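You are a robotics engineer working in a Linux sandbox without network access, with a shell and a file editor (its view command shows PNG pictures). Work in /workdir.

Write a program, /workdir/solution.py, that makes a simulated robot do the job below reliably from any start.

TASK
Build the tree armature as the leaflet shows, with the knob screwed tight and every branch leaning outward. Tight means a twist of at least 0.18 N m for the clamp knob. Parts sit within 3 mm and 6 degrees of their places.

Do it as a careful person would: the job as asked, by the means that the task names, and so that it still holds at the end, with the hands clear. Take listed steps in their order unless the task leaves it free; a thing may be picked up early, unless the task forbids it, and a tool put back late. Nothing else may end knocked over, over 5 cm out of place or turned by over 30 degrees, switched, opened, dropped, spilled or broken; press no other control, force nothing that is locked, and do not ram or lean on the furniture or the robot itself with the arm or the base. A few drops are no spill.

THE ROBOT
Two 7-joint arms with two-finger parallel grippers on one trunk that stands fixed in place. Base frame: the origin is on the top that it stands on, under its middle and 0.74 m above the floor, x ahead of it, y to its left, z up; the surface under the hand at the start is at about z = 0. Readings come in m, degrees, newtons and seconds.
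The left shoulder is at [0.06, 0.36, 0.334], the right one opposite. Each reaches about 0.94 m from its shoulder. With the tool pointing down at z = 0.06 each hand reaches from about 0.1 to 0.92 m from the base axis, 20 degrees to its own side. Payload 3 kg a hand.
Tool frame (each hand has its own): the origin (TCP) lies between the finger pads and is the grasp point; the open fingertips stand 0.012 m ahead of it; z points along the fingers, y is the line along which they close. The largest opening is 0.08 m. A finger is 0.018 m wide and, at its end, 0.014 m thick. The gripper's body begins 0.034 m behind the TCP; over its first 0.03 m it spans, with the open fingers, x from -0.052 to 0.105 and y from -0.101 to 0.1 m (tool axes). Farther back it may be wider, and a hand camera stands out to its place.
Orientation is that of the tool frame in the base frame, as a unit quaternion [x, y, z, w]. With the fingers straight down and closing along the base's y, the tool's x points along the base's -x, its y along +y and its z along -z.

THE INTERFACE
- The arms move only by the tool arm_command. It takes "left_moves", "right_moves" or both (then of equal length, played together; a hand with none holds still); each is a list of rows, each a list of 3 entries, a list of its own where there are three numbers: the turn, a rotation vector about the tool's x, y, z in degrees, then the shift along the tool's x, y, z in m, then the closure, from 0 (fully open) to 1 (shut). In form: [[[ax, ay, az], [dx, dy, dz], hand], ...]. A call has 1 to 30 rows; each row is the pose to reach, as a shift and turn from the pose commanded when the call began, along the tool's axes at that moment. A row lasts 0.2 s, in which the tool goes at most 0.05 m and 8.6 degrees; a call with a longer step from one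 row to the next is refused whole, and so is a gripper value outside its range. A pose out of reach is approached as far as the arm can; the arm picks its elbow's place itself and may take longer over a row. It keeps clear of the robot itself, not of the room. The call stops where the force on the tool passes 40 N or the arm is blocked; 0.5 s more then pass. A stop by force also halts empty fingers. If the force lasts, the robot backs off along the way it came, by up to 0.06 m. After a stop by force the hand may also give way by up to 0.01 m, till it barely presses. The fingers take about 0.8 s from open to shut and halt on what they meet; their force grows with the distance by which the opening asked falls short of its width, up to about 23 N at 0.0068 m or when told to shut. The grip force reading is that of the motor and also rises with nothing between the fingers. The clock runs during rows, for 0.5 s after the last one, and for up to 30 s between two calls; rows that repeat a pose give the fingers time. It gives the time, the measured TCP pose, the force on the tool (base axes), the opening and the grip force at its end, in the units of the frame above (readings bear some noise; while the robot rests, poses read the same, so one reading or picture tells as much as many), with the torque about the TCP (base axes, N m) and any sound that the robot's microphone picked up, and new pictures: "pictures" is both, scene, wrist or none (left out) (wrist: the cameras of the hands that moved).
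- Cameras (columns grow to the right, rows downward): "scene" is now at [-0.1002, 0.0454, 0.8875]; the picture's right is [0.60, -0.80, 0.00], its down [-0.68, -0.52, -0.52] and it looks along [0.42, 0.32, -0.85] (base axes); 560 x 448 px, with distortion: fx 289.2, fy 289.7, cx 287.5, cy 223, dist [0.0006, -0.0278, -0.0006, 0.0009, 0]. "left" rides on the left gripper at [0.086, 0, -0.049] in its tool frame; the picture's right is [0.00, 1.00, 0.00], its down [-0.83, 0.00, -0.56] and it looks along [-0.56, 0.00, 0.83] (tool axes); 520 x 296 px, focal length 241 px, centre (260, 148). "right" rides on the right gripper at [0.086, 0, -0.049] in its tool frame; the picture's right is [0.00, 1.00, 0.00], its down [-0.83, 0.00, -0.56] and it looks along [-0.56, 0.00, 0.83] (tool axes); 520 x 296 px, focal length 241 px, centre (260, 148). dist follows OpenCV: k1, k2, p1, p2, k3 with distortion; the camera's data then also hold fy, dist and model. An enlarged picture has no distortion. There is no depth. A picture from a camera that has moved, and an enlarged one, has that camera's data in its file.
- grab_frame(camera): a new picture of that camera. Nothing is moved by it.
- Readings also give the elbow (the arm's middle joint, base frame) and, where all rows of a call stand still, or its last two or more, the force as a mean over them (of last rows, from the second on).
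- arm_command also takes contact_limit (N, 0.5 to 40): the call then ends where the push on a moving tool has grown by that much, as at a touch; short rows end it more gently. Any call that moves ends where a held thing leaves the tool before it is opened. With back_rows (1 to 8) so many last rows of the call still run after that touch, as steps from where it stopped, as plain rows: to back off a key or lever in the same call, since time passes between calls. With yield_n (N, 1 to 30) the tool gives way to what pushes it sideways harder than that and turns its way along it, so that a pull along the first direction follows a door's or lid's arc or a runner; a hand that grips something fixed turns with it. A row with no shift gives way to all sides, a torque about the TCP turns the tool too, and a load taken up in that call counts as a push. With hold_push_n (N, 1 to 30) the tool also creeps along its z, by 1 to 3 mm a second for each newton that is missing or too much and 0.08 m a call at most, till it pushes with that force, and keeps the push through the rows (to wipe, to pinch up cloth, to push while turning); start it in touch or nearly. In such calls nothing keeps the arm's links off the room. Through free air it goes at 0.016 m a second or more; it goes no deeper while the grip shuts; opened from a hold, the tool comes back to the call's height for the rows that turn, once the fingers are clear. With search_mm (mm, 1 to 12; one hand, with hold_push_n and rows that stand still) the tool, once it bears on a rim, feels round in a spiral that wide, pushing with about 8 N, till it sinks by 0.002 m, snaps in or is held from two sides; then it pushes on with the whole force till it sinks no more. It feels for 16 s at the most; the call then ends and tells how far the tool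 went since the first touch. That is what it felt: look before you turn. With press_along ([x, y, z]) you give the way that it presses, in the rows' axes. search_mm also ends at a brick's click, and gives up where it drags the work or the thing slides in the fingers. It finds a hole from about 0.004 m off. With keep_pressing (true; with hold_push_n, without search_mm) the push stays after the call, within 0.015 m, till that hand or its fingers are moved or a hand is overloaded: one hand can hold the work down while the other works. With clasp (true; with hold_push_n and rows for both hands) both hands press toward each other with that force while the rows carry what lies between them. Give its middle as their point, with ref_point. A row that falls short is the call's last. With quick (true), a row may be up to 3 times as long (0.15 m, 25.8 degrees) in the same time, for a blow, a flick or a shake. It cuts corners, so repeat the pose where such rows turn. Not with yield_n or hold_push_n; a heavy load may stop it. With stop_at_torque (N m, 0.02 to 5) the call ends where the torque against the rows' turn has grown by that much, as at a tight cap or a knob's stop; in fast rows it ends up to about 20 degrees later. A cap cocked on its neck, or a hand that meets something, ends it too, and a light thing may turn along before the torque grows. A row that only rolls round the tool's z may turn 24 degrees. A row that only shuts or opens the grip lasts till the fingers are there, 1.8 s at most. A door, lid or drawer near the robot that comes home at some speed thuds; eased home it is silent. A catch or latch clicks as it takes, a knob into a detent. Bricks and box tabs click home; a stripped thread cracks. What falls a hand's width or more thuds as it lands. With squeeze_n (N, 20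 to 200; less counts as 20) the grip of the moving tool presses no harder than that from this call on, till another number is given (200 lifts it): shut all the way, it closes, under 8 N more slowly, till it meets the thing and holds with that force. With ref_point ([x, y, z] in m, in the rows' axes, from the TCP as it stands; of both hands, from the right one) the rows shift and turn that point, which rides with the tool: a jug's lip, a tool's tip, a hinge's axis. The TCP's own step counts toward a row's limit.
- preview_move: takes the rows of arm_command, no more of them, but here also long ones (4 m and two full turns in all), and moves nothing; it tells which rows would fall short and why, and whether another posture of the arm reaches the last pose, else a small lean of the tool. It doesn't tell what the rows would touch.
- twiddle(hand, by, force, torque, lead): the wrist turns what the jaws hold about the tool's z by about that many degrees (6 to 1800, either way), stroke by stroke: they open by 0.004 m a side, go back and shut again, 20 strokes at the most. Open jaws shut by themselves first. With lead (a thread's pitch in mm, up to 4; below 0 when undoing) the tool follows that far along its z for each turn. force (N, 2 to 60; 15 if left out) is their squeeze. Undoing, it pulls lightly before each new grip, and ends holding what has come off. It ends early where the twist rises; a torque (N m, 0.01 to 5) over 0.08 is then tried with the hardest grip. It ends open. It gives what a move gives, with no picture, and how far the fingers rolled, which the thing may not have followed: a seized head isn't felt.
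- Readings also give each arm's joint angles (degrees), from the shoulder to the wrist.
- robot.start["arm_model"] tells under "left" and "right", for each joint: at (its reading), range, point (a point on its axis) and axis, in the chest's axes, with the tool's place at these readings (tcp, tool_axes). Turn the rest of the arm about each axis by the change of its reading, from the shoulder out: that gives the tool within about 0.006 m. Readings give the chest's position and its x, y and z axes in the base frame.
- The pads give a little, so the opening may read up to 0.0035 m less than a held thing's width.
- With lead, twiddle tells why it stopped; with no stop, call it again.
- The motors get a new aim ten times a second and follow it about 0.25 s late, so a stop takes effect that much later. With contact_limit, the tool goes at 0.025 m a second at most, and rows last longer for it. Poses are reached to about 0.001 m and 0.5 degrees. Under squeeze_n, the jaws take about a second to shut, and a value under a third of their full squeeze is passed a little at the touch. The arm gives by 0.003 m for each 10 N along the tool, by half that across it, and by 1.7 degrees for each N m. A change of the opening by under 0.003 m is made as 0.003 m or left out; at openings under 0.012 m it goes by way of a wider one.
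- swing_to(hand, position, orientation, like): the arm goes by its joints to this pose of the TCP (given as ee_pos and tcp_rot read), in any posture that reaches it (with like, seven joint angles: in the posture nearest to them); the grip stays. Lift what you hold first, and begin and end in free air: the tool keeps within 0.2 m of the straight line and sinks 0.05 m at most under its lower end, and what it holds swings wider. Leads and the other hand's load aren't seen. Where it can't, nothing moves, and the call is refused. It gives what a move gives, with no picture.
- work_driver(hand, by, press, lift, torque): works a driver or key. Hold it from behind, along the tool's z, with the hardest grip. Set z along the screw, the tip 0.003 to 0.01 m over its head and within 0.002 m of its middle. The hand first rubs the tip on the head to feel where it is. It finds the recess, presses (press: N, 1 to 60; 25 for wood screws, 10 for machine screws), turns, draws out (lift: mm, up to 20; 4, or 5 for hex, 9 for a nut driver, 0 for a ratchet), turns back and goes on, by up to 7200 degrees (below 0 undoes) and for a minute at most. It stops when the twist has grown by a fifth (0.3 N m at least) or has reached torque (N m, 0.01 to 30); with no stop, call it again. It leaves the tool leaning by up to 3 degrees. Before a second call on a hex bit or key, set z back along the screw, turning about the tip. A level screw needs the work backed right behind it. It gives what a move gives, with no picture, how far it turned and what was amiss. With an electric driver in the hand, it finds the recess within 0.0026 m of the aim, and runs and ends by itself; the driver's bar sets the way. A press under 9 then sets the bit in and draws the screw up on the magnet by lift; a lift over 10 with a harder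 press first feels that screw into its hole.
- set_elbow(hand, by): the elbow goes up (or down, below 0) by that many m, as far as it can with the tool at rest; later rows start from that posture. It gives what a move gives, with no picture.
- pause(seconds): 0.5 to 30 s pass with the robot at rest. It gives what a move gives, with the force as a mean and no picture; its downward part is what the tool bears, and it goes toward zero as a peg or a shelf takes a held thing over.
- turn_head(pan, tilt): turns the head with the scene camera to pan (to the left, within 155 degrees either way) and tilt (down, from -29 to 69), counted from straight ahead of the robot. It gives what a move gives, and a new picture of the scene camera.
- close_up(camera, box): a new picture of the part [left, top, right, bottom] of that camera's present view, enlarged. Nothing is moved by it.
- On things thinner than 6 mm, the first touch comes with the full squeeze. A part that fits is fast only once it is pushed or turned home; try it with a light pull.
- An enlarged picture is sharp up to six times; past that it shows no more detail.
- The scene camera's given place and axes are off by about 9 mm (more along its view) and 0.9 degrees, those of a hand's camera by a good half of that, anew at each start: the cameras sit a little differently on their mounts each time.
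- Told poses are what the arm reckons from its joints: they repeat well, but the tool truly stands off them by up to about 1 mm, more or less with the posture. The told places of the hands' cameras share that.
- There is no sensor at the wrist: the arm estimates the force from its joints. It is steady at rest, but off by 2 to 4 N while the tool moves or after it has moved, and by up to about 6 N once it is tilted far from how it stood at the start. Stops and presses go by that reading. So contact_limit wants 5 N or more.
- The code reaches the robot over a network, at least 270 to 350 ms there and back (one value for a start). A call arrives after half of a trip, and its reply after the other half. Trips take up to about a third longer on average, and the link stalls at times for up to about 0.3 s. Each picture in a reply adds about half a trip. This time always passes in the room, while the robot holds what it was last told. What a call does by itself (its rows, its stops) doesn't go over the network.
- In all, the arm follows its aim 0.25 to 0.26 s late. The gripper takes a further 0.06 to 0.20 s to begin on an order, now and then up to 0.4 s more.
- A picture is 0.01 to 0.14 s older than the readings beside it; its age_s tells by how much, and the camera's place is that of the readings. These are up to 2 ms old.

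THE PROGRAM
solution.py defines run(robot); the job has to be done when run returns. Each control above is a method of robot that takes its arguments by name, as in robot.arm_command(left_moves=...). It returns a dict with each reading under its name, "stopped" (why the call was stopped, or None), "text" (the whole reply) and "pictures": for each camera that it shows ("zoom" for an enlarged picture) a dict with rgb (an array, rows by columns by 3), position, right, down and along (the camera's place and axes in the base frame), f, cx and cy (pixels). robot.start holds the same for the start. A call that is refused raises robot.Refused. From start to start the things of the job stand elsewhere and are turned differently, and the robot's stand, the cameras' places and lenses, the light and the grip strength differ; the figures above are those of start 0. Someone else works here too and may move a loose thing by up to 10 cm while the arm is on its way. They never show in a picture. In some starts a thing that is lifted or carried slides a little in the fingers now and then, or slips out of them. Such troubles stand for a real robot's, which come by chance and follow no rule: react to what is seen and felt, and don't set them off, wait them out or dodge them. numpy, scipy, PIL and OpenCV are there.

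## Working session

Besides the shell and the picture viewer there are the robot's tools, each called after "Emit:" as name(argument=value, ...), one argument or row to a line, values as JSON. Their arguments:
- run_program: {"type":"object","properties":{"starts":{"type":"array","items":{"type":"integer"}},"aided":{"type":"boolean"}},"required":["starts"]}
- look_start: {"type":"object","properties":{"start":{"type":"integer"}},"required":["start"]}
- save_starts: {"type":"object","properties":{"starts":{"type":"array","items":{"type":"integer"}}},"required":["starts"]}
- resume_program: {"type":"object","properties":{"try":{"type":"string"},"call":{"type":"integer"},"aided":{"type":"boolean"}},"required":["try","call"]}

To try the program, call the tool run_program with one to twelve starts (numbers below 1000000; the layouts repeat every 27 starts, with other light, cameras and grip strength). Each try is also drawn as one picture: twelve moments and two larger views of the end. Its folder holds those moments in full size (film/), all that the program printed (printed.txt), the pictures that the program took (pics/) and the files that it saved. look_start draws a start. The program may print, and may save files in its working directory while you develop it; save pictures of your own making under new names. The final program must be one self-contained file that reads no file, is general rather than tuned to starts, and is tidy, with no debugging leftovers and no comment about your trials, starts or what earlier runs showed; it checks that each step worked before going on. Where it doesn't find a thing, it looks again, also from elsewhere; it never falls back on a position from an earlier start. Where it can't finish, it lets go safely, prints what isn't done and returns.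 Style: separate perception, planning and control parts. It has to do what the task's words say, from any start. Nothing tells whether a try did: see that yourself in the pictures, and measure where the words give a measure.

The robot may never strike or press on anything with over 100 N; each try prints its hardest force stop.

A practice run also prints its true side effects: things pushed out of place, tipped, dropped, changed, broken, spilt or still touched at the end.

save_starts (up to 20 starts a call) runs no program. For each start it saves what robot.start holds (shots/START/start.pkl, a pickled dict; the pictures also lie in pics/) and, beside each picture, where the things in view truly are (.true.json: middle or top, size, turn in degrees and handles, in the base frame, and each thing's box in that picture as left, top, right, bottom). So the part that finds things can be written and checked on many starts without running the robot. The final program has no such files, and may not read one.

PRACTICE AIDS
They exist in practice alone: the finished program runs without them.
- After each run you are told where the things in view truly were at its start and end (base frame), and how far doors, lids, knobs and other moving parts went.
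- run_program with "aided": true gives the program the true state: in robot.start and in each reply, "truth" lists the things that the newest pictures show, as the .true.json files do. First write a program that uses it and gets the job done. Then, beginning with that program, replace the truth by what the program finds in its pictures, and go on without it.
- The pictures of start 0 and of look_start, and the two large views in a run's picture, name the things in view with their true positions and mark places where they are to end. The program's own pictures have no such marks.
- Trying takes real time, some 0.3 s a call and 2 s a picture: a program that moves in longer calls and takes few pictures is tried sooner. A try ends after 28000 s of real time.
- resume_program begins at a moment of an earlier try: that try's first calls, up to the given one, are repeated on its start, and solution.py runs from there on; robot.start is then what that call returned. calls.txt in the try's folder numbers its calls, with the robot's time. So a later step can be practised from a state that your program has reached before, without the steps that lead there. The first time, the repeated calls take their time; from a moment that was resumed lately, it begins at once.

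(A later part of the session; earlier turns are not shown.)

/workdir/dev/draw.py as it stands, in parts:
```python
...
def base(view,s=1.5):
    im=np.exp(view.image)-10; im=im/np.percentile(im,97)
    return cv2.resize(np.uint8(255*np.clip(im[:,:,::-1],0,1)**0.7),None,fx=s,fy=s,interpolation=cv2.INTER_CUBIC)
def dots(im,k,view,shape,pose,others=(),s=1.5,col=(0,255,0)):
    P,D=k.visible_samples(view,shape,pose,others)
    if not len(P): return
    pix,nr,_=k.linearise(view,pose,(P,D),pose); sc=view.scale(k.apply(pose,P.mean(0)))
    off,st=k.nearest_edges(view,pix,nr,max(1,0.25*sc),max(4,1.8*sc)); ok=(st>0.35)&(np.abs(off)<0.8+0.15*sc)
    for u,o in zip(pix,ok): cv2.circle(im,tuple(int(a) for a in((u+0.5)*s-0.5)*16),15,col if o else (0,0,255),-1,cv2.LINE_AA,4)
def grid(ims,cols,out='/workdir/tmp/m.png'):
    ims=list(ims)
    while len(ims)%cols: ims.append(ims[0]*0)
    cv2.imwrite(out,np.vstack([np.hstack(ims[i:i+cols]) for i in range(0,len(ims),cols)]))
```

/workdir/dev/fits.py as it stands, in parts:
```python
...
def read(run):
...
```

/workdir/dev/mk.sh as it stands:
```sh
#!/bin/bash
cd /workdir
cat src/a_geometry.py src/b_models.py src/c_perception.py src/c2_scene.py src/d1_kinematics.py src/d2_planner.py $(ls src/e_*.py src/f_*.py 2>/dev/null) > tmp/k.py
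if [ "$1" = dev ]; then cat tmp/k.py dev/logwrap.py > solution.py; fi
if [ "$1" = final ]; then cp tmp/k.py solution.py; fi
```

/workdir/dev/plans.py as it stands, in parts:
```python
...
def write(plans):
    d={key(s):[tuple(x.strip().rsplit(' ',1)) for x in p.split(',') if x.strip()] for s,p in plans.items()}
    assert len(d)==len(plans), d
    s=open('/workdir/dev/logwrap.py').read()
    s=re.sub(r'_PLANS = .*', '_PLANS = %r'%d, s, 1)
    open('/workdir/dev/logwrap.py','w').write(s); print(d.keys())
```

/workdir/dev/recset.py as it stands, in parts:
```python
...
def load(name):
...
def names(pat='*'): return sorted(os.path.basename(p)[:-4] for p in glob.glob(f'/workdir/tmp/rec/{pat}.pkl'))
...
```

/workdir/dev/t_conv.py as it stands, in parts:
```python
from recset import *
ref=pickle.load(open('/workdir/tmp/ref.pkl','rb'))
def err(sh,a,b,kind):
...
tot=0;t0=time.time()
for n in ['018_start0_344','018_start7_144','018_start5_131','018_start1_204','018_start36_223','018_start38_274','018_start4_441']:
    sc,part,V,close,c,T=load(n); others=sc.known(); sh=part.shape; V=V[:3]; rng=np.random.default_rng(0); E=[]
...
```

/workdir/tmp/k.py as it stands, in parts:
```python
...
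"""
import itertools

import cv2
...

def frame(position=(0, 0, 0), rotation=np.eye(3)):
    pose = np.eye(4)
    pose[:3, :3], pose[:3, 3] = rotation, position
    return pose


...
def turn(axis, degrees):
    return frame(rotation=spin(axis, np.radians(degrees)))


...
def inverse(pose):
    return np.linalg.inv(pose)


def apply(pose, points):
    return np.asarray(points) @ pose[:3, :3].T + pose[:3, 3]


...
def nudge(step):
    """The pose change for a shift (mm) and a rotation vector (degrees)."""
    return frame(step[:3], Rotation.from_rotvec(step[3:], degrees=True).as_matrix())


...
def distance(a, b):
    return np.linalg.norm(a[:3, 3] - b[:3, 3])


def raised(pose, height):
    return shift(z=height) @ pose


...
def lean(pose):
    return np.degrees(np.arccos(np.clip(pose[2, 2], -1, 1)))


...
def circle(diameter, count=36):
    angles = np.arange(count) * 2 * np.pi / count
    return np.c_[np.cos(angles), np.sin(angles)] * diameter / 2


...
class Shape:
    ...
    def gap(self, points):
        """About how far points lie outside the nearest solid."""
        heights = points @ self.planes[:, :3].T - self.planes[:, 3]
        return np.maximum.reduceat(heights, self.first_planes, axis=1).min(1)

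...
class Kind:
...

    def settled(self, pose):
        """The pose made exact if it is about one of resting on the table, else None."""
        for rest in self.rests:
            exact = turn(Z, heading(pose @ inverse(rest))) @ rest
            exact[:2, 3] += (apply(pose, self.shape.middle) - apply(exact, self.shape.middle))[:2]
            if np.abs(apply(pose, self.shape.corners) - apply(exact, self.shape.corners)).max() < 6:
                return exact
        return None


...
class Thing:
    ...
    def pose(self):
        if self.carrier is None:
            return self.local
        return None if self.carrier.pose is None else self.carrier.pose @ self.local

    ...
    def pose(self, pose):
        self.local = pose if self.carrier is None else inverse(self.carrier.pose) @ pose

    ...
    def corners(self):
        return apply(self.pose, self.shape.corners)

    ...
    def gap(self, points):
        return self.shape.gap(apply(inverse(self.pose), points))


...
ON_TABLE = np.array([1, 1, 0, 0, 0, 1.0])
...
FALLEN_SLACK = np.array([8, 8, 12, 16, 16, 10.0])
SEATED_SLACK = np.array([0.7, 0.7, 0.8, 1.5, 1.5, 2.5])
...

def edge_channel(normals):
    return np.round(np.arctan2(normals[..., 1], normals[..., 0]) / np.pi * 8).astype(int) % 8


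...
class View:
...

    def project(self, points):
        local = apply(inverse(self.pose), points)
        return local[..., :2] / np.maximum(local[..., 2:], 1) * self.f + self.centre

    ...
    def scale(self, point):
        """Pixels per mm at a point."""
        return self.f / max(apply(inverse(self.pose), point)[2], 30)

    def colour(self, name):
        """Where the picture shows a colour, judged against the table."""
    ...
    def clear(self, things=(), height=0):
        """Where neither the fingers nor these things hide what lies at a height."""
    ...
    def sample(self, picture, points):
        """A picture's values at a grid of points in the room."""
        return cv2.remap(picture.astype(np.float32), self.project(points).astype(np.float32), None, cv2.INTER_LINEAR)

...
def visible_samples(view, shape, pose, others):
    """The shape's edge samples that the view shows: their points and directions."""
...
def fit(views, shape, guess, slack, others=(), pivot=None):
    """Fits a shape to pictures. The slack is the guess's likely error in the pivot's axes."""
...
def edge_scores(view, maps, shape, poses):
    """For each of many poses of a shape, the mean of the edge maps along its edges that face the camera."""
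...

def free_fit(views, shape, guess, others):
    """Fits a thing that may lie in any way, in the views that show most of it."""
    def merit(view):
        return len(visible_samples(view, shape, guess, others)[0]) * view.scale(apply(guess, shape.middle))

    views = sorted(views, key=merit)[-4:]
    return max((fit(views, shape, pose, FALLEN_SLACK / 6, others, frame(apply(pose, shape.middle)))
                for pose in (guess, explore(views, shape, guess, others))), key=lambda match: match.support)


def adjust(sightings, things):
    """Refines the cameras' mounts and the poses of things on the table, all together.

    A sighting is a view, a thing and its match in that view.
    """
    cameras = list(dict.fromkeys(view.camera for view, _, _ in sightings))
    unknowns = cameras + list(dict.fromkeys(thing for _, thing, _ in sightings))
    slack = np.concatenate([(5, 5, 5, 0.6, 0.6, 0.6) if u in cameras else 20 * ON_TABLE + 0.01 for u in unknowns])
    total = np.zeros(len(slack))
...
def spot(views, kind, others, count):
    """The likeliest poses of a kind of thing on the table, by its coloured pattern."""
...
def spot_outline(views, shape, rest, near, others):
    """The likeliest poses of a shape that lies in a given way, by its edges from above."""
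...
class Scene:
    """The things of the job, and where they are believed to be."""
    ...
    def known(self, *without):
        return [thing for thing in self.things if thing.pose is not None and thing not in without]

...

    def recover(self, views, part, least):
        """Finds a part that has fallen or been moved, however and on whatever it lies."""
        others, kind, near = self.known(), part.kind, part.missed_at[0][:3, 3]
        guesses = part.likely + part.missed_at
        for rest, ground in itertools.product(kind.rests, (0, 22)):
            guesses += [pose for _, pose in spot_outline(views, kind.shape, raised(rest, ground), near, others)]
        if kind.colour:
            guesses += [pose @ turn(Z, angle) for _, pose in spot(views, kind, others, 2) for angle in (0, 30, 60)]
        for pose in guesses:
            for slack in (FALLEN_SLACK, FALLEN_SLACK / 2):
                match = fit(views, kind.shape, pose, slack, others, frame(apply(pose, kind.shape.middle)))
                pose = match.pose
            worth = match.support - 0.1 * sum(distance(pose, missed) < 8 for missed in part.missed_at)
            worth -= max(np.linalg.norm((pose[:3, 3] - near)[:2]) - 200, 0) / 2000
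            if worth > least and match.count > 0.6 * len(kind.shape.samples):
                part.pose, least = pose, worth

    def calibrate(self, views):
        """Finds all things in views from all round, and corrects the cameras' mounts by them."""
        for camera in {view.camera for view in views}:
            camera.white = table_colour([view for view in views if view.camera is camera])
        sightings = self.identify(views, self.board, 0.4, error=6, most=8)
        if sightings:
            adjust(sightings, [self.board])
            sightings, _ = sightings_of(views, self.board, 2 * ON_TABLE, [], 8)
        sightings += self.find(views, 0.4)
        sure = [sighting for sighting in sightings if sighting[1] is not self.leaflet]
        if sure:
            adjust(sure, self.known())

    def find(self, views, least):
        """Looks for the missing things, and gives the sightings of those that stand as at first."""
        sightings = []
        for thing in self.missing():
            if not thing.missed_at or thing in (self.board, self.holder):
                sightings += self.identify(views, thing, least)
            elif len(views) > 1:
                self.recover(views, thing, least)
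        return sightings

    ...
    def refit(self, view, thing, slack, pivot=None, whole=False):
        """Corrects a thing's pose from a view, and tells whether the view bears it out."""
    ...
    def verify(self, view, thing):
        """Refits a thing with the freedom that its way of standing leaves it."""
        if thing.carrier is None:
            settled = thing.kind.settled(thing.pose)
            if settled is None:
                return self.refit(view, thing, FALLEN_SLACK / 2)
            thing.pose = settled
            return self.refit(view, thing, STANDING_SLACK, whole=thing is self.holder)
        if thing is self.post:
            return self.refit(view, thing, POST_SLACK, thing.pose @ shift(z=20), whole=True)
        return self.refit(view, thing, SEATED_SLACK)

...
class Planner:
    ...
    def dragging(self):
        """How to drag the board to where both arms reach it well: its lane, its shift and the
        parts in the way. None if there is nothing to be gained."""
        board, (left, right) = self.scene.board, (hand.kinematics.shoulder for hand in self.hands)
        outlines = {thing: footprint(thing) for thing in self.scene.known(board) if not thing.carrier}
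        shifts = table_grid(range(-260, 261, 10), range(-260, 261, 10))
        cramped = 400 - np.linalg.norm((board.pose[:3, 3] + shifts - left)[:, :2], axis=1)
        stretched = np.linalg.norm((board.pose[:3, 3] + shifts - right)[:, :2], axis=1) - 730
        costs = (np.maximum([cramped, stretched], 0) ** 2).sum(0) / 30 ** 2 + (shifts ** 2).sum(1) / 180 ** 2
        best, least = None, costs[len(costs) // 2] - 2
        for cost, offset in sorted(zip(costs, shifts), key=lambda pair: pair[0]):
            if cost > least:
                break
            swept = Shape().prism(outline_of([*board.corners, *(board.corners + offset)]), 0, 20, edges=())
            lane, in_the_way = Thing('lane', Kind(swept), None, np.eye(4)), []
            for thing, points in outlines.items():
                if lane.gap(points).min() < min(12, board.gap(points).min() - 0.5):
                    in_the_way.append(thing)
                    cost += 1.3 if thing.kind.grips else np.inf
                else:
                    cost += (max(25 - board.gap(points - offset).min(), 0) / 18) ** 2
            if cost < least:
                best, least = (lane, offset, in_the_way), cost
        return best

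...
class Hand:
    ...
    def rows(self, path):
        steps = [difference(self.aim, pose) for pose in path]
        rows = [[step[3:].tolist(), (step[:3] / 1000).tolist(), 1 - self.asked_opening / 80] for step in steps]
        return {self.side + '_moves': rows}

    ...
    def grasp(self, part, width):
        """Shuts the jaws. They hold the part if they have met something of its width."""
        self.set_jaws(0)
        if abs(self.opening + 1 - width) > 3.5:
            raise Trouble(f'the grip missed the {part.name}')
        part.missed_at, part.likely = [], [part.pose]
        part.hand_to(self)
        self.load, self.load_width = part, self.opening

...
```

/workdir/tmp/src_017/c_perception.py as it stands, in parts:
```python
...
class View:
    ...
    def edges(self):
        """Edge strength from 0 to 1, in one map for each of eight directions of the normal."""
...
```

```bash
cd /workdir/dev; cat > tmp2.py <<'E'
from recset import *
ref=pickle.load(open('/workdir/tmp/ref.pkl','rb'))
def err(sh,a,b,kind):
    return min(np.linalg.norm(apply(a@turn(Z,s),sh.corners)-apply(b,sh.corners),axis=1).max() for s in range(0,360,max(kind.symmetry,5)))
def thin(image,grain,k=0.03):
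    dx,dy=(cv2.Sobel(image,cv2.CV_32F,i,1-i,scale=1/8) for i in (1,0)); out=[]
    h,w=image.shape[:2]; gx,gy=np.meshgrid(np.arange(w,dtype=np.float32),np.arange(h,dtype=np.float32))
    for a in np.arange(8)*np.pi/8:
        c,s=np.float32(np.cos(a)),np.float32(np.sin(a)); sh=lambda m,u,v:cv2.remap(m,gx+u,gy+v,cv2.INTER_LINEAR)
        d=dx*c+dy*s; d=(d+sh(d,-1.5*s,1.5*c)+sh(d,1.5*s,-1.5*c))/3; g=np.linalg.norm(d,axis=2); t=np.linalg.norm(dy*c-dx*s,axis=2)
        H=np.maximum(g-grain-0.7*t,0); out.append((g>=sh(g,c,s))*(g>=sh(g,-c,-s))*H/(H+k))
    return np.array(out,np.float32)
def G(M,s): return np.array([cv2.GaussianBlur(m,(0,0),s) for m in M])
def make(mode,plan,N,K):
  def explore(views, shape, guess, others):
    random, middle = np.random.default_rng(0), apply(guess, shape.middle)
    masks = [view.clear(others, apply(guess, shape.corners)[:, 2].max() + 10) for view in views]
    steps = np.zeros((1, 6))
    for blur, reach in plan:
        parents = steps[random.integers(len(steps), size=(3, N))]
        steps = np.vstack([steps, parents[0] + 0.4 * (parents[1] - parents[2]) + reach * FALLEN_SLACK * random.normal(size=(N, 6))])
        poses = np.tile(np.eye(4), (len(steps), 1, 1))
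        poses[:, :3, :3] = Rotation.from_rotvec(steps[:, 3:], degrees=True).as_matrix()
        poses[:, :3, 3] = middle + steps[:, :3]
        poses, scores = poses @ frame(-middle) @ guess, 0
        for view, mask in zip(views, masks):
            cache=view.__dict__.setdefault('cache',{}); s=max(0.7,round(blur*view.scale(middle),1))
            if (mode,s) not in cache:
                if mode=='dog': M=G(view.edges,s)-G(view.edges,2*s+1.5)
                else:
                    if 'T' not in cache: cache['T']=thin(view.image,view.grain)
                    M=G(cache['T'],s)*s
                    if mode=='thindog': M=M-G(cache['T'],2*s+2)*s
                    if mode=='thinsat': M=np.sqrt(M)
                cache[mode,s]=M
            M=cache[mode,s]; scores = scores + edge_scores(view, np.where(mask, M, np.float32(M.mean())), shape, poses)
        steps = steps[np.argsort(-scores)[:K]]
    return poses[scores.argmax()]
  return explore
P1=((2.5, 1), (2.5, 0.6), (1.8, 0.45), (1.8, 0.3), (1.2, 0.2), (1.2, 0.14), (0.7, 0.1), (0.7, 0.06))
P2=((1.5, 1), (1.5, 0.6), (1.2, 0.45), (1.2, 0.3), (1.2, 0.3), (1, 0.2), (1, 0.14), (0.7, 0.1))
for n in ['018_start0_344','018_start7_144','018_start5_131','018_start36_288']:
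    sc,part,V,close,c,T=load(n); others=sc.known(); sh=part.shape; V=V[:3]
    for mode in ('dog','thin','thindog','thinsat'):
      for P,N,K in ((P1,600,40),(P2,600,40)):
        k.explore=make(mode,P,N,K); rng=np.random.default_rng(0); E=[]; t0=time.time()
        for i in range(12):
            mid=frame(apply(ref[n],sh.middle)); g=mid@nudge(rng.normal(size=6)*[6,6,10,15,15,8])@inverse(mid)@ref[n]
            E.append(err(sh,k.free_fit(V,sh,g,others).pose,ref[n],part.kind))
        print(n[4:],mode,P[0][0],np.sort(E).round().astype(int),'%.2f'%((time.time()-t0)/12))
      for v in V: v.cache={}
E
python tmp2.py
```

```text
start0_344 dog 2.5 [ 6  6 12 15 16 16 17 17 17 17 19 38] 0.29
start0_344 dog 1.5 [ 5  6  7 12 15 15 16 16 17 17 17 25] 0.31
start0_344 thin 2.5 [ 4  5  7  7  7  8  8  8  9  9 14 14] 0.33
start0_344 thin 1.5 [ 5  6  6  6  6  7  8  8  8  9 11 15] 0.30
start0_344 thindog 2.5 [ 5  5  5  7  7  7  7  8  8  9  9 18] 0.34
start0_344 thindog 1.5 [ 5  6  6  7  7  8  8  8  9 11 15 15] 0.31
start0_344 thinsat 2.5 [ 4  4  4  5  6  7  7  8  8  8 13 14] 0.33
start0_344 thinsat 1.5 [ 3  4  4  5  6  6  6  8  9 13 13 14] 0.29
start7_144 dog 2.5 [3 3 3 3 4 4 4 4 5 6 6 8] 0.46
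start7_144 dog 1.5 [3 3 3 4 4 5 5 6 6 7 8 9] 0.44
start7_144 thin 2.5 [0 1 2 2 2 2 2 2 2 3 3 3] 0.51
start7_144 thin 1.5 [ 1  2  2  2  2  2  3  4  5  6  7 20] 0.48
start7_144 thindog 2.5 [2 2 2 2 2 3 3 3 3 3 3 3] 0.54
start7_144 thindog 1.5 [1 2 2 2 2 2 2 3 3 3 3 3] 0.49
start7_144 thinsat 2.5 [1 2 2 2 2 2 2 2 3 3 3 3] 0.51
start7_144 thinsat 1.5 [1 2 2 2 2 3 3 3 3 4 4 9] 0.47
start5_131 dog 2.5 [0 0 0 0 0 0 1 1 1 1 1 1] 0.39
start5_131 dog 1.5 [0 0 0 0 0 0 1 1 1 1 1 1] 0.35
start5_131 thin 2.5 [0 0 0 0 1 1 1 1 1 1 3 5] 0.40
start5_131 thin 1.5 [1 1 1 1 1 1 1 1 1 1 1 5] 0.28
start5_131 thindog 2.5 [ 0  1  1  1  1  1  1  1  2  4  7 10] 0.28
start5_131 thindog 1.5 [0 1 1 1 1 1 1 1 1 4 6 8] 0.29
start5_131 thinsat 2.5 [0 0 0 0 0 1 1 1 1 1 1 1] 0.33
start5_131 thinsat 1.5 [0 0 0 0 0 0 1 1 1 1 2 5] 0.32
start36_288 dog 2.5 [2 2 2 2 2 2 2 3 4 4 4 5] 0.32
start36_288 dog 1.5 [1 1 1 2 2 2 2 2 4 4 4 4] 0.31
start36_288 thin 2.5 [1 1 1 1 1 1 1 1 1 2 2 4] 0.34
start36_288 thin 1.5 [1 1 1 1 1 1 1 1 2 2 2 3] 0.32
start36_288 thindog 2.5 [1 1 1 1 1 1 1 2 2 2 2 4] 0.35
start36_288 thindog 1.5 [1 1 1 1 1 1 1 1 1 2 2 2] 0.31
start36_288 thinsat 2.5 [1 1 1 1 1 2 2 2 2 2 3 4] 0.34
start36_288 thinsat 1.5 [1 1 1 1 1 1 1 2 2 2 3 4] 0.31
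```

```bash
cd /workdir; cat > dev/ed.py <<'E'
def sub(p,a,b):
    p='/workdir/src/'+p+'.py'; s=open(p).read(); assert s.count(a)==1,(p,a,s.count(a)); open(p,'w').write(s.replace(a,b))
def between(p,a,z,b):
    p='/workdir/src/'+p+'.py'; s=open(p).read(); assert s.count(a)==1,(p,a,s.count(a)); i=s.index(a); j=s.index(z,i+1) if z else len(s); open(p,'w').write(s[:i]+b+s[j:])
E
cd dev; python - <<'E'
from ed import *
c='c_perception'
sub('a_geometry','import itertools\n','import functools\nimport itertools\n')
sub(c,'''def edge_channel(normals):''','''def thin_edge_maps(image, grain):
    """Like edge_maps, but only one pixel wide, and with faint edges counting almost in full."""
    def moved(picture, offset):
        return cv2.warpAffine(picture, np.c_[np.eye(2), offset], picture.shape[1::-1])

    gradient = np.stack([cv2.Sobel(image, cv2.CV_32F, i, 1 - i, scale=1 / 8) for i in (1, 0)], -1)
    maps = []
    for normal in circle(2, 16)[:8].astype(np.float32):
        along = normal[::-1] * np.float32((-1, 1))
        slope = sum(moved(gradient @ normal, step * along) for step in (-1.5, 0, 1.5)) / 3
        slope = np.linalg.norm(slope, axis=2)
        height = np.maximum(slope - grain - 0.7 * np.linalg.norm(gradient @ along, axis=2), 0)
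        maps.append((slope >= np.maximum(moved(slope, normal), moved(slope, -normal))) * height / (height + 0.03))
    return np.array(maps, np.float32)


def edge_channel(normals):''')
sub(c,'''    def project(self, points):''','''    @functools.cached_property
    def thin_edges(self):
        return thin_edge_maps(self.image, self.grain)

    def project(self, points):''')
between(c,'def explore(','def free_fit(','''def explore(views, shape, guess, others):
    """Searches all round a rough guess for the pose, however it leans, that lies best on the views' edges."""
    random, middle = np.random.default_rng(0), apply(guess, shape.middle)
    masks = [view.clear(others, apply(guess, shape.corners)[:, 2].max() + 10) for view in views]
    steps = np.zeros((1, 6))
    for blur, reaches in ((2.5, (1, 0.6)), (1.8, (0.45, 0.3)), (1.2, (0.2, 0.14)), (0.7, (0.1, 0.06))):
        maps = []
        for view, mask in zip(views, masks):
            spread = max(0.7, blur * view.scale(middle))
            blurred = np.sqrt([spread * cv2.GaussianBlur(m, (0, 0), spread) for m in view.thin_edges])
            maps.append(np.where(mask, blurred, blurred.mean()))
        for reach in reaches:
            parent, one, other = steps[random.integers(len(steps), size=(3, 600))]
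            children = parent + 0.4 * (one - other) + reach * FALLEN_SLACK * random.normal(size=parent.shape)
            steps = np.vstack([steps, children])
            poses = frame(middle) @ nudge(steps) @ frame(-middle) @ guess
            scores = sum(edge_scores(view, edges, shape, poses) for view, edges in zip(views, maps))
            steps = steps[np.argsort(-scores)[:40]]
    return poses[scores.argmax()]


''')
sub('a_geometry','''    pose = np.eye(4)
    pose[:3, :3], pose[:3, 3] = rotation, position
''','''    pose = np.zeros(np.shape(position)[:-1] + (4, 4)) + np.eye(4)
    pose[..., :3, :3], pose[..., :3, 3] = rotation, position
''')
sub('a_geometry','''    """The pose change for a shift (mm) and a rotation vector (degrees)."""
    return frame(step[:3], Rotation.from_rotvec(step[3:], degrees=True).as_matrix())''','''    """The pose change for a shift (mm) and a rotation vector (degrees), or for several such rows."""
    return frame(step[..., :3], Rotation.from_rotvec(step[..., 3:], degrees=True).as_matrix())''')
s='c2_scene'
between(s,'    def recover(','    def calibrate(','''    def doubt(self, views, part, pose):
        """What speaks against a fallen part's pose: the wrong colour, or a place where it cannot lie."""
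        others = self.known(part)
        inside, outline = apply(pose, part.kind.inside), apply(pose, part.shape.samples[:, 0])
        coloured = np.sort([view.sample(view.colour(part.kind.colour), inside[None]).mean() for view in views])
        sunken = np.min([other.gap(inside) for other in others if other is not self.post], axis=0) < -1
        floating = min(outline[:, 2].min(), *(other.gap(outline).min() for other in others))
        return (0.4 * max(0.7 - coloured[-2:].mean(), 0) + 0.4 * sunken.mean()
                + max(floating - 4, -outline[:, 2].min() - 4, 0) / 50)

    def recover(self, views, part, least):
        """Finds a part that has fallen or been moved, however and on whatever it lies."""
        others, kind, near = self.known(), part.kind, part.missed_at[0][:3, 3]
        guesses = part.likely + part.missed_at
        for rest, ground in itertools.product(kind.rests, (0, 22, 45)):
            guesses += [pose for _, pose in spot_outline(views, kind.shape, raised(rest, ground), near, others)]
        if kind.outside.size:
            guesses += [pose @ turn(Z, angle) for _, pose in spot(views, kind, others, 2) for angle in (0, 45)]

        def worth(match):
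            doubt = self.doubt(views, part, match.pose) + (match.count < 0.5 * len(kind.shape.samples))
            doubt += 0.05 * sum(distance(match.pose, missed) < 8 for missed in part.missed_at)
            return match.support - doubt - max(np.linalg.norm((match.pose[:3, 3] - near)[:2]) - 200, 0) / 2000

        matches = sorted((free_fit(views, kind.shape, pose, others) for pose in guesses), key=worth)[-3:]
        best = max(matches + [free_fit(views, kind.shape, match.pose, others) for match in matches], key=worth)
        if worth(best) > least:
            part.pose, part.views = best.pose, list(views)

''')
sub(s,'elif len(views) > 1:','elif len(views) > 2:')
sub(s,'''            settled = thing.kind.settled(thing.pose)
            if settled is None:
                return self.refit(view, thing, FALLEN_SLACK / 2)
''','''            if thing.views:
                thing.views.append(view)
                thing.pose = free_fit(thing.views, thing.shape, thing.pose, self.known(thing)).pose
            settled = thing.kind.settled(thing.pose)
            if settled is None:
                return self.refit(view, thing, SEATED_SLACK)
''')
sub('e_control',"part.missed_at, part.likely = [], [part.pose]","part.missed_at, part.likely, part.views = [], [part.pose], []")
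E
cd ..; dev/mk.sh; cd dev; cat > t_rec.py <<'E'
from recset import *
ref=pickle.load(open('/workdir/tmp/ref.pkl','rb'))
ff=k.free_fit; got=[]
def ff1(*a): m=ff(*a); got.append(m); return m
k.free_fit=ff1
for n in [n for a in sys.argv[1:] for n in names(a)]:
    sc,part,V,close,c,T=load(n); V=V[:int(os.environ.get('NV',3))]; t0=time.time(); got.clear(); sc.recover(V,part,-9); found=part.pose; part.pose=None
    R=[(m.support,sc.doubt(V,part,m.pose),np.linalg.norm(apply(m.pose,part.shape.middle)-c),m) for m in got]
    b=[r for r in R if r[3].pose is found][0]; good=max([r[0]-r[1] for r in R if r[2]<6],default=0); bad=max([r[0]-r[1] for r in R if r[2]>15],default=0)
    part.pose=found; out='%s %-12s %d: %.2f-%.2f err %.0f | good %.2f bad %.2f'%(n[4:],part.name,len(V),*b[:3],good,bad)
    if close: ok=sc.verify(close,part); z=part.corners[:,2]; out+=' | close %d err %.0f dz %.0f %.0f'%(ok,np.linalg.norm(part.middle-c),z.min()-1000*T['foot_top_z'][0],z.max()-1000*T['foot_top_z'][1])
    print(out,'%.0fs'%(time.time()-t0),'' if b[2]<5 else '<<<',flush=True)
E
rm ../tmp/rec/018_start7_{246,344,442,540,638}.pkl; python t_rec.py '018*'
```

```text
start0_144 medium ring  2: 0.92-0.00 err 1 | good 0.92 bad 0.38 | close 1 err 1 dz 0 -2 10s 
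start0_344 long branch  2: 0.79-0.00 err 2 | good 0.79 bad 0.65 | close 1 err 3 dz 1 -5 13s 
start1_204 spacer       2: 1.00-0.00 err 1 | good 1.00 bad 0.64 14s 
start2_138 post         2: 0.88-0.03 err 2 | good 0.85 bad 0.49 | close 1 err 2 dz 2 2 9s 
start2_395 long branch  2: 0.85-0.05 err 5 | good 0.80 bad 0.81 | close 1 err 16 dz -13 -19 14s 
start2_63 four-way hub 3: 0.69-0.00 err 1 | good 0.69 bad -0.23 | close 1 err 1 dz 0 0 11s 
start36_188 four-way hub 2: 0.84-0.00 err 0 | good 0.84 bad 0.29 | close 1 err 1 dz 0 0 15s 
start36_223 four-way hub 3: 0.74-0.00 err 1 | good 0.74 bad 0.42 | close 1 err 1 dz 1 -1 17s 
start36_288 spacer       2: 0.96-0.00 err 1 | good 0.96 bad 0.54 12s 
start38_248 spacer       2: 0.91-0.00 err 2 | good 0.91 bad 0.53 12s 
start38_274 two-way hub  2: 0.77-0.00 err 0 | good 0.77 bad 0.59 | close 1 err 2 dz -2 -1 12s 
start38_366 long branch  2: 0.89-0.11 err 7 | good 0.00 bad 0.74 | close 1 err 6 dz -10 -0 10s <<<
start39_133 post         2: 0.86-0.06 err 2 | good 0.80 bad 0.37 9s 
start39_63 small ring   2: 0.88-0.00 err 1 | good 0.88 bad 0.56 8s 
start3_225 spacer       2: 0.86-0.05 err 7 | good 0.80 bad 0.63 | close 0 err 7 dz -6 -7 15s <<<
start4_262 two-way hub  2: 0.90-0.00 err 1 | good 0.90 bad 0.54 | close 1 err 1 dz -0 -0 13s 
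start4_310 knob         3: 0.96-0.00 err 2 | good 0.96 bad 0.68 | close 1 err 1 dz -0 -0 10s 
start4_441 long branch  2: 0.95-0.03 err 3 | good 0.92 bad 0.59 | close 1 err 2 dz 5 -1 10s 
start5_131 post         2: 0.94-0.00 err 1 | good 0.94 bad 0.65 7s 
start7_144 post         3: 0.79-0.00 err 1 | good 0.79 bad 0.47 11s 
start7_63 four-way hub 3: 0.65-0.00 err 0 | good 0.65 bad 0.06 | close 1 err 1 dz 0 0 11s 
start8_134 medium ring  2: 0.98-0.00 err 2 | good 0.98 bad 0.56 | close 1 err 1 dz 1 -1 8s 
```

```bash
cd /workdir/dev; python - <<'E'
from ed import *
c='c_perception'; s='c2_scene'
between(c,'def free_fit(','def adjust(','''def free_fits(views, kind, guess, others):
    """Fits of a part that may lie in any way: near a guess, all round it, and flat on the table."""
    def merit(view):
        return len(visible_samples(view, shape, guess, others)[0]) * view.scale(apply(guess, shape.middle))

    def polish(pose, slack):
        return fit(views, shape, pose, slack, others, frame(apply(pose, shape.middle)))

    shape = kind.shape
    views = sorted(views, key=merit)[-4:]
    matches = [polish(pose, FALLEN_SLACK / 6) for pose in (guess, explore(views, shape, guess, others))]
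    flat = kind.settled(matches[-1].pose, 12)
    return matches + ([] if flat is None else [polish(flat, ON_TABLE)])


''')
sub('b_models','def settled(self, pose):','def settled(self, pose, tolerance=4):')
sub('b_models','.max() < 6:','.max() < tolerance:')
between(s,'    def doubt(','    def calibrate(','''    def doubt(self, views, part, pose):
        """What speaks against a fallen part's pose: its colour, its place, or that it was missed there."""
        others, kind = self.known(part), part.kind
        inside, outline = apply(pose, kind.inside), apply(pose, part.shape.samples[:, 0])
        coloured = np.sort([view.sample(view.colour(kind.colour), inside[None]).mean() for view in views])
        sunken = np.min([other.gap(inside) for other in others if other is not self.post], axis=0) < -1
        floating = min(outline[:, 2].min(), *(other.gap(outline).min() for other in others))
        strayed = np.linalg.norm((pose - part.missed_at[0])[:2, 3])
        return (0.4 * max(0.7 - coloured[-2:].mean(), 0) + 0.4 * sunken.mean() + max(strayed - 200, 0) / 2000
                + max(floating - 3, -outline[:, 2].min() - 2, 0) / 40 + 0.04 * (kind.settled(pose) is None)
                + 0.08 * sum(distance(pose, missed) < 8 for missed in part.missed_at))

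    def weigh(self, views, part, guess):
        """The best pose of a fallen part round a guess, after its worth."""
        rated = [(match.support * (match.count > 0.4 * len(part.shape.samples)) - self.doubt(views, part, match.pose),
                  match.pose) for match in free_fits(views, part.kind, guess, self.known(part))]
        return max(rated, key=first)

    def recover(self, views, part, least):
        """Finds a part that has fallen or been moved, however and on whatever it lies."""
        others, kind, near = self.known(), part.kind, part.missed_at[0][:3, 3]
        guesses = part.likely + part.missed_at
        for rest, ground in itertools.product(kind.rests, (0, 22, 45)):
            guesses += [pose for _, pose in spot_outline(views, kind.shape, raised(rest, ground), near, others)]
        if kind.outside.size:
            guesses += [pose @ turn(Z, angle) for _, pose in spot(views, kind, others, 2) for angle in (0, 45)]
        rated = sorted((self.weigh(views, part, pose) for pose in guesses), key=first)[-3:]
        worth, pose = max(rated + [self.weigh(views, part, pose) for _, pose in rated], key=first)
        if worth > least:
            part.pose, part.views = pose, list(views)

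''')
sub(s,"thing.pose = free_fit(thing.views, thing.shape, thing.pose, self.known(thing)).pose","_, thing.pose = self.weigh(thing.views, thing, thing.pose)")
sub('a_geometry','''def frame(''','''def first(pair):
    return pair[0]


def frame(''')
sub('d2_planner','sorted(zip(costs, shifts), key=lambda pair: pair[0])','sorted(zip(costs, shifts), key=first)')
E
cd ..; dev/mk.sh; cd dev; cat > t_rec.py <<'E'
from recset import *
ff=Scene.weigh; got=[]
def ff1(*a): m=ff(*a); got.append(m); return m
Scene.weigh=ff1; ims=[]
for n in [n for a in sys.argv[1:] for n in names(a)]:
    sc,part,V,close,c,T=load(n); V=V[:int(os.environ.get('NV',3))]; t0=time.time(); got.clear(); sc.recover(V,part,-9); found=part.pose
    R=[(w,np.linalg.norm(apply(p,part.shape.middle)-c),p) for w,p in got]
    b=[r for r in R if r[2] is found][0]; good=max([r[0] for r in R if r[1]<6],default=0); bad=max([r[0] for r in R if r[1]>15],default=0)
    out='%s %-12s %d: %.2f err %.0f | good %.2f bad %.2f'%(n[4:],part.name,len(V),*b[:2],good,bad)
    if close: ok=sc.verify(close,part); z=part.corners[:,2]; out+=' | close %d err %.0f dz %.0f %.0f'%(ok,np.linalg.norm(part.middle-c),z.min()-1000*T['foot_top_z'][0],z.max()-1000*T['foot_top_z'][1])
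    print(out,'%.0fs'%(time.time()-t0),'' if b[1]<5 else '<<<',flush=True)
    if os.environ.get('DRAW'):
        for v in V[:3]:
            im=draw.base(v,2.5); draw.dots(im,k,v,part.shape,found,sc.known(part),2.5); u=(v.project(c)*2.5).astype(int); ims.append(cv2.getRectSubPix(im,(440,340),(int(u[0]),int(u[1]))))
if ims: draw.grid(ims,3)
E
python t_rec.py '018_start3_*' '018_start0_344' '018_start38_366' '018_start2_395'  '018_start7*'
```

```text
start3_225 spacer       2: 0.80 err 1 | good 0.80 bad 0.57 | close 0 err 0 dz 0 0 17s 
start0_344 long branch  2: 0.75 err 2 | good 0.75 bad 0.61 | close 1 err 3 dz 1 -5 14s 
start38_366 long branch  2: 0.70 err 115 | good 0.00 bad 0.70 | close 0 err 115 dz -79 -135 13s <<<
start2_395 long branch  2: 0.76 err 5 | good 0.76 bad 0.58 | close 1 err 16 dz -13 -19 15s 
start7_144 post         3: 0.75 err 1 | good 0.75 bad 0.43 13s 
start7_63 four-way hub 3: 0.64 err 1 | good 0.64 bad -0.05 | close 1 err 1 dz 0 0 15s 
```

```bash
cd /workdir/dev; cat > tmp1.py <<'E'
from recset import *
ims=[]
for n in ['018_start38_366','018_start2_395']:
    sc,part,V,close,c,T=load(n); sc.recover(V,part,-9); print(part.middle,lean(part.pose))
    for v in V+[close]:
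        im=draw.base(v,2.5 if v is not close else 0.9); draw.dots(im,k,v,part.shape,part.pose,sc.known(part),2.5 if v is not close else 0.9); u=(v.project((c+part.middle)/2)*2.5).astype(int) if v is not close else (234,133); ims.append(cv2.getRectSubPix(im,(460,460),(int(u[0]),int(u[1]))))
draw.grid(ims,3)
E
python tmp1.py
```

```text
[468.7 127.9  35.5] 78.05699376986402
[329.6 170.7 148.3] 3.498085671077166
```

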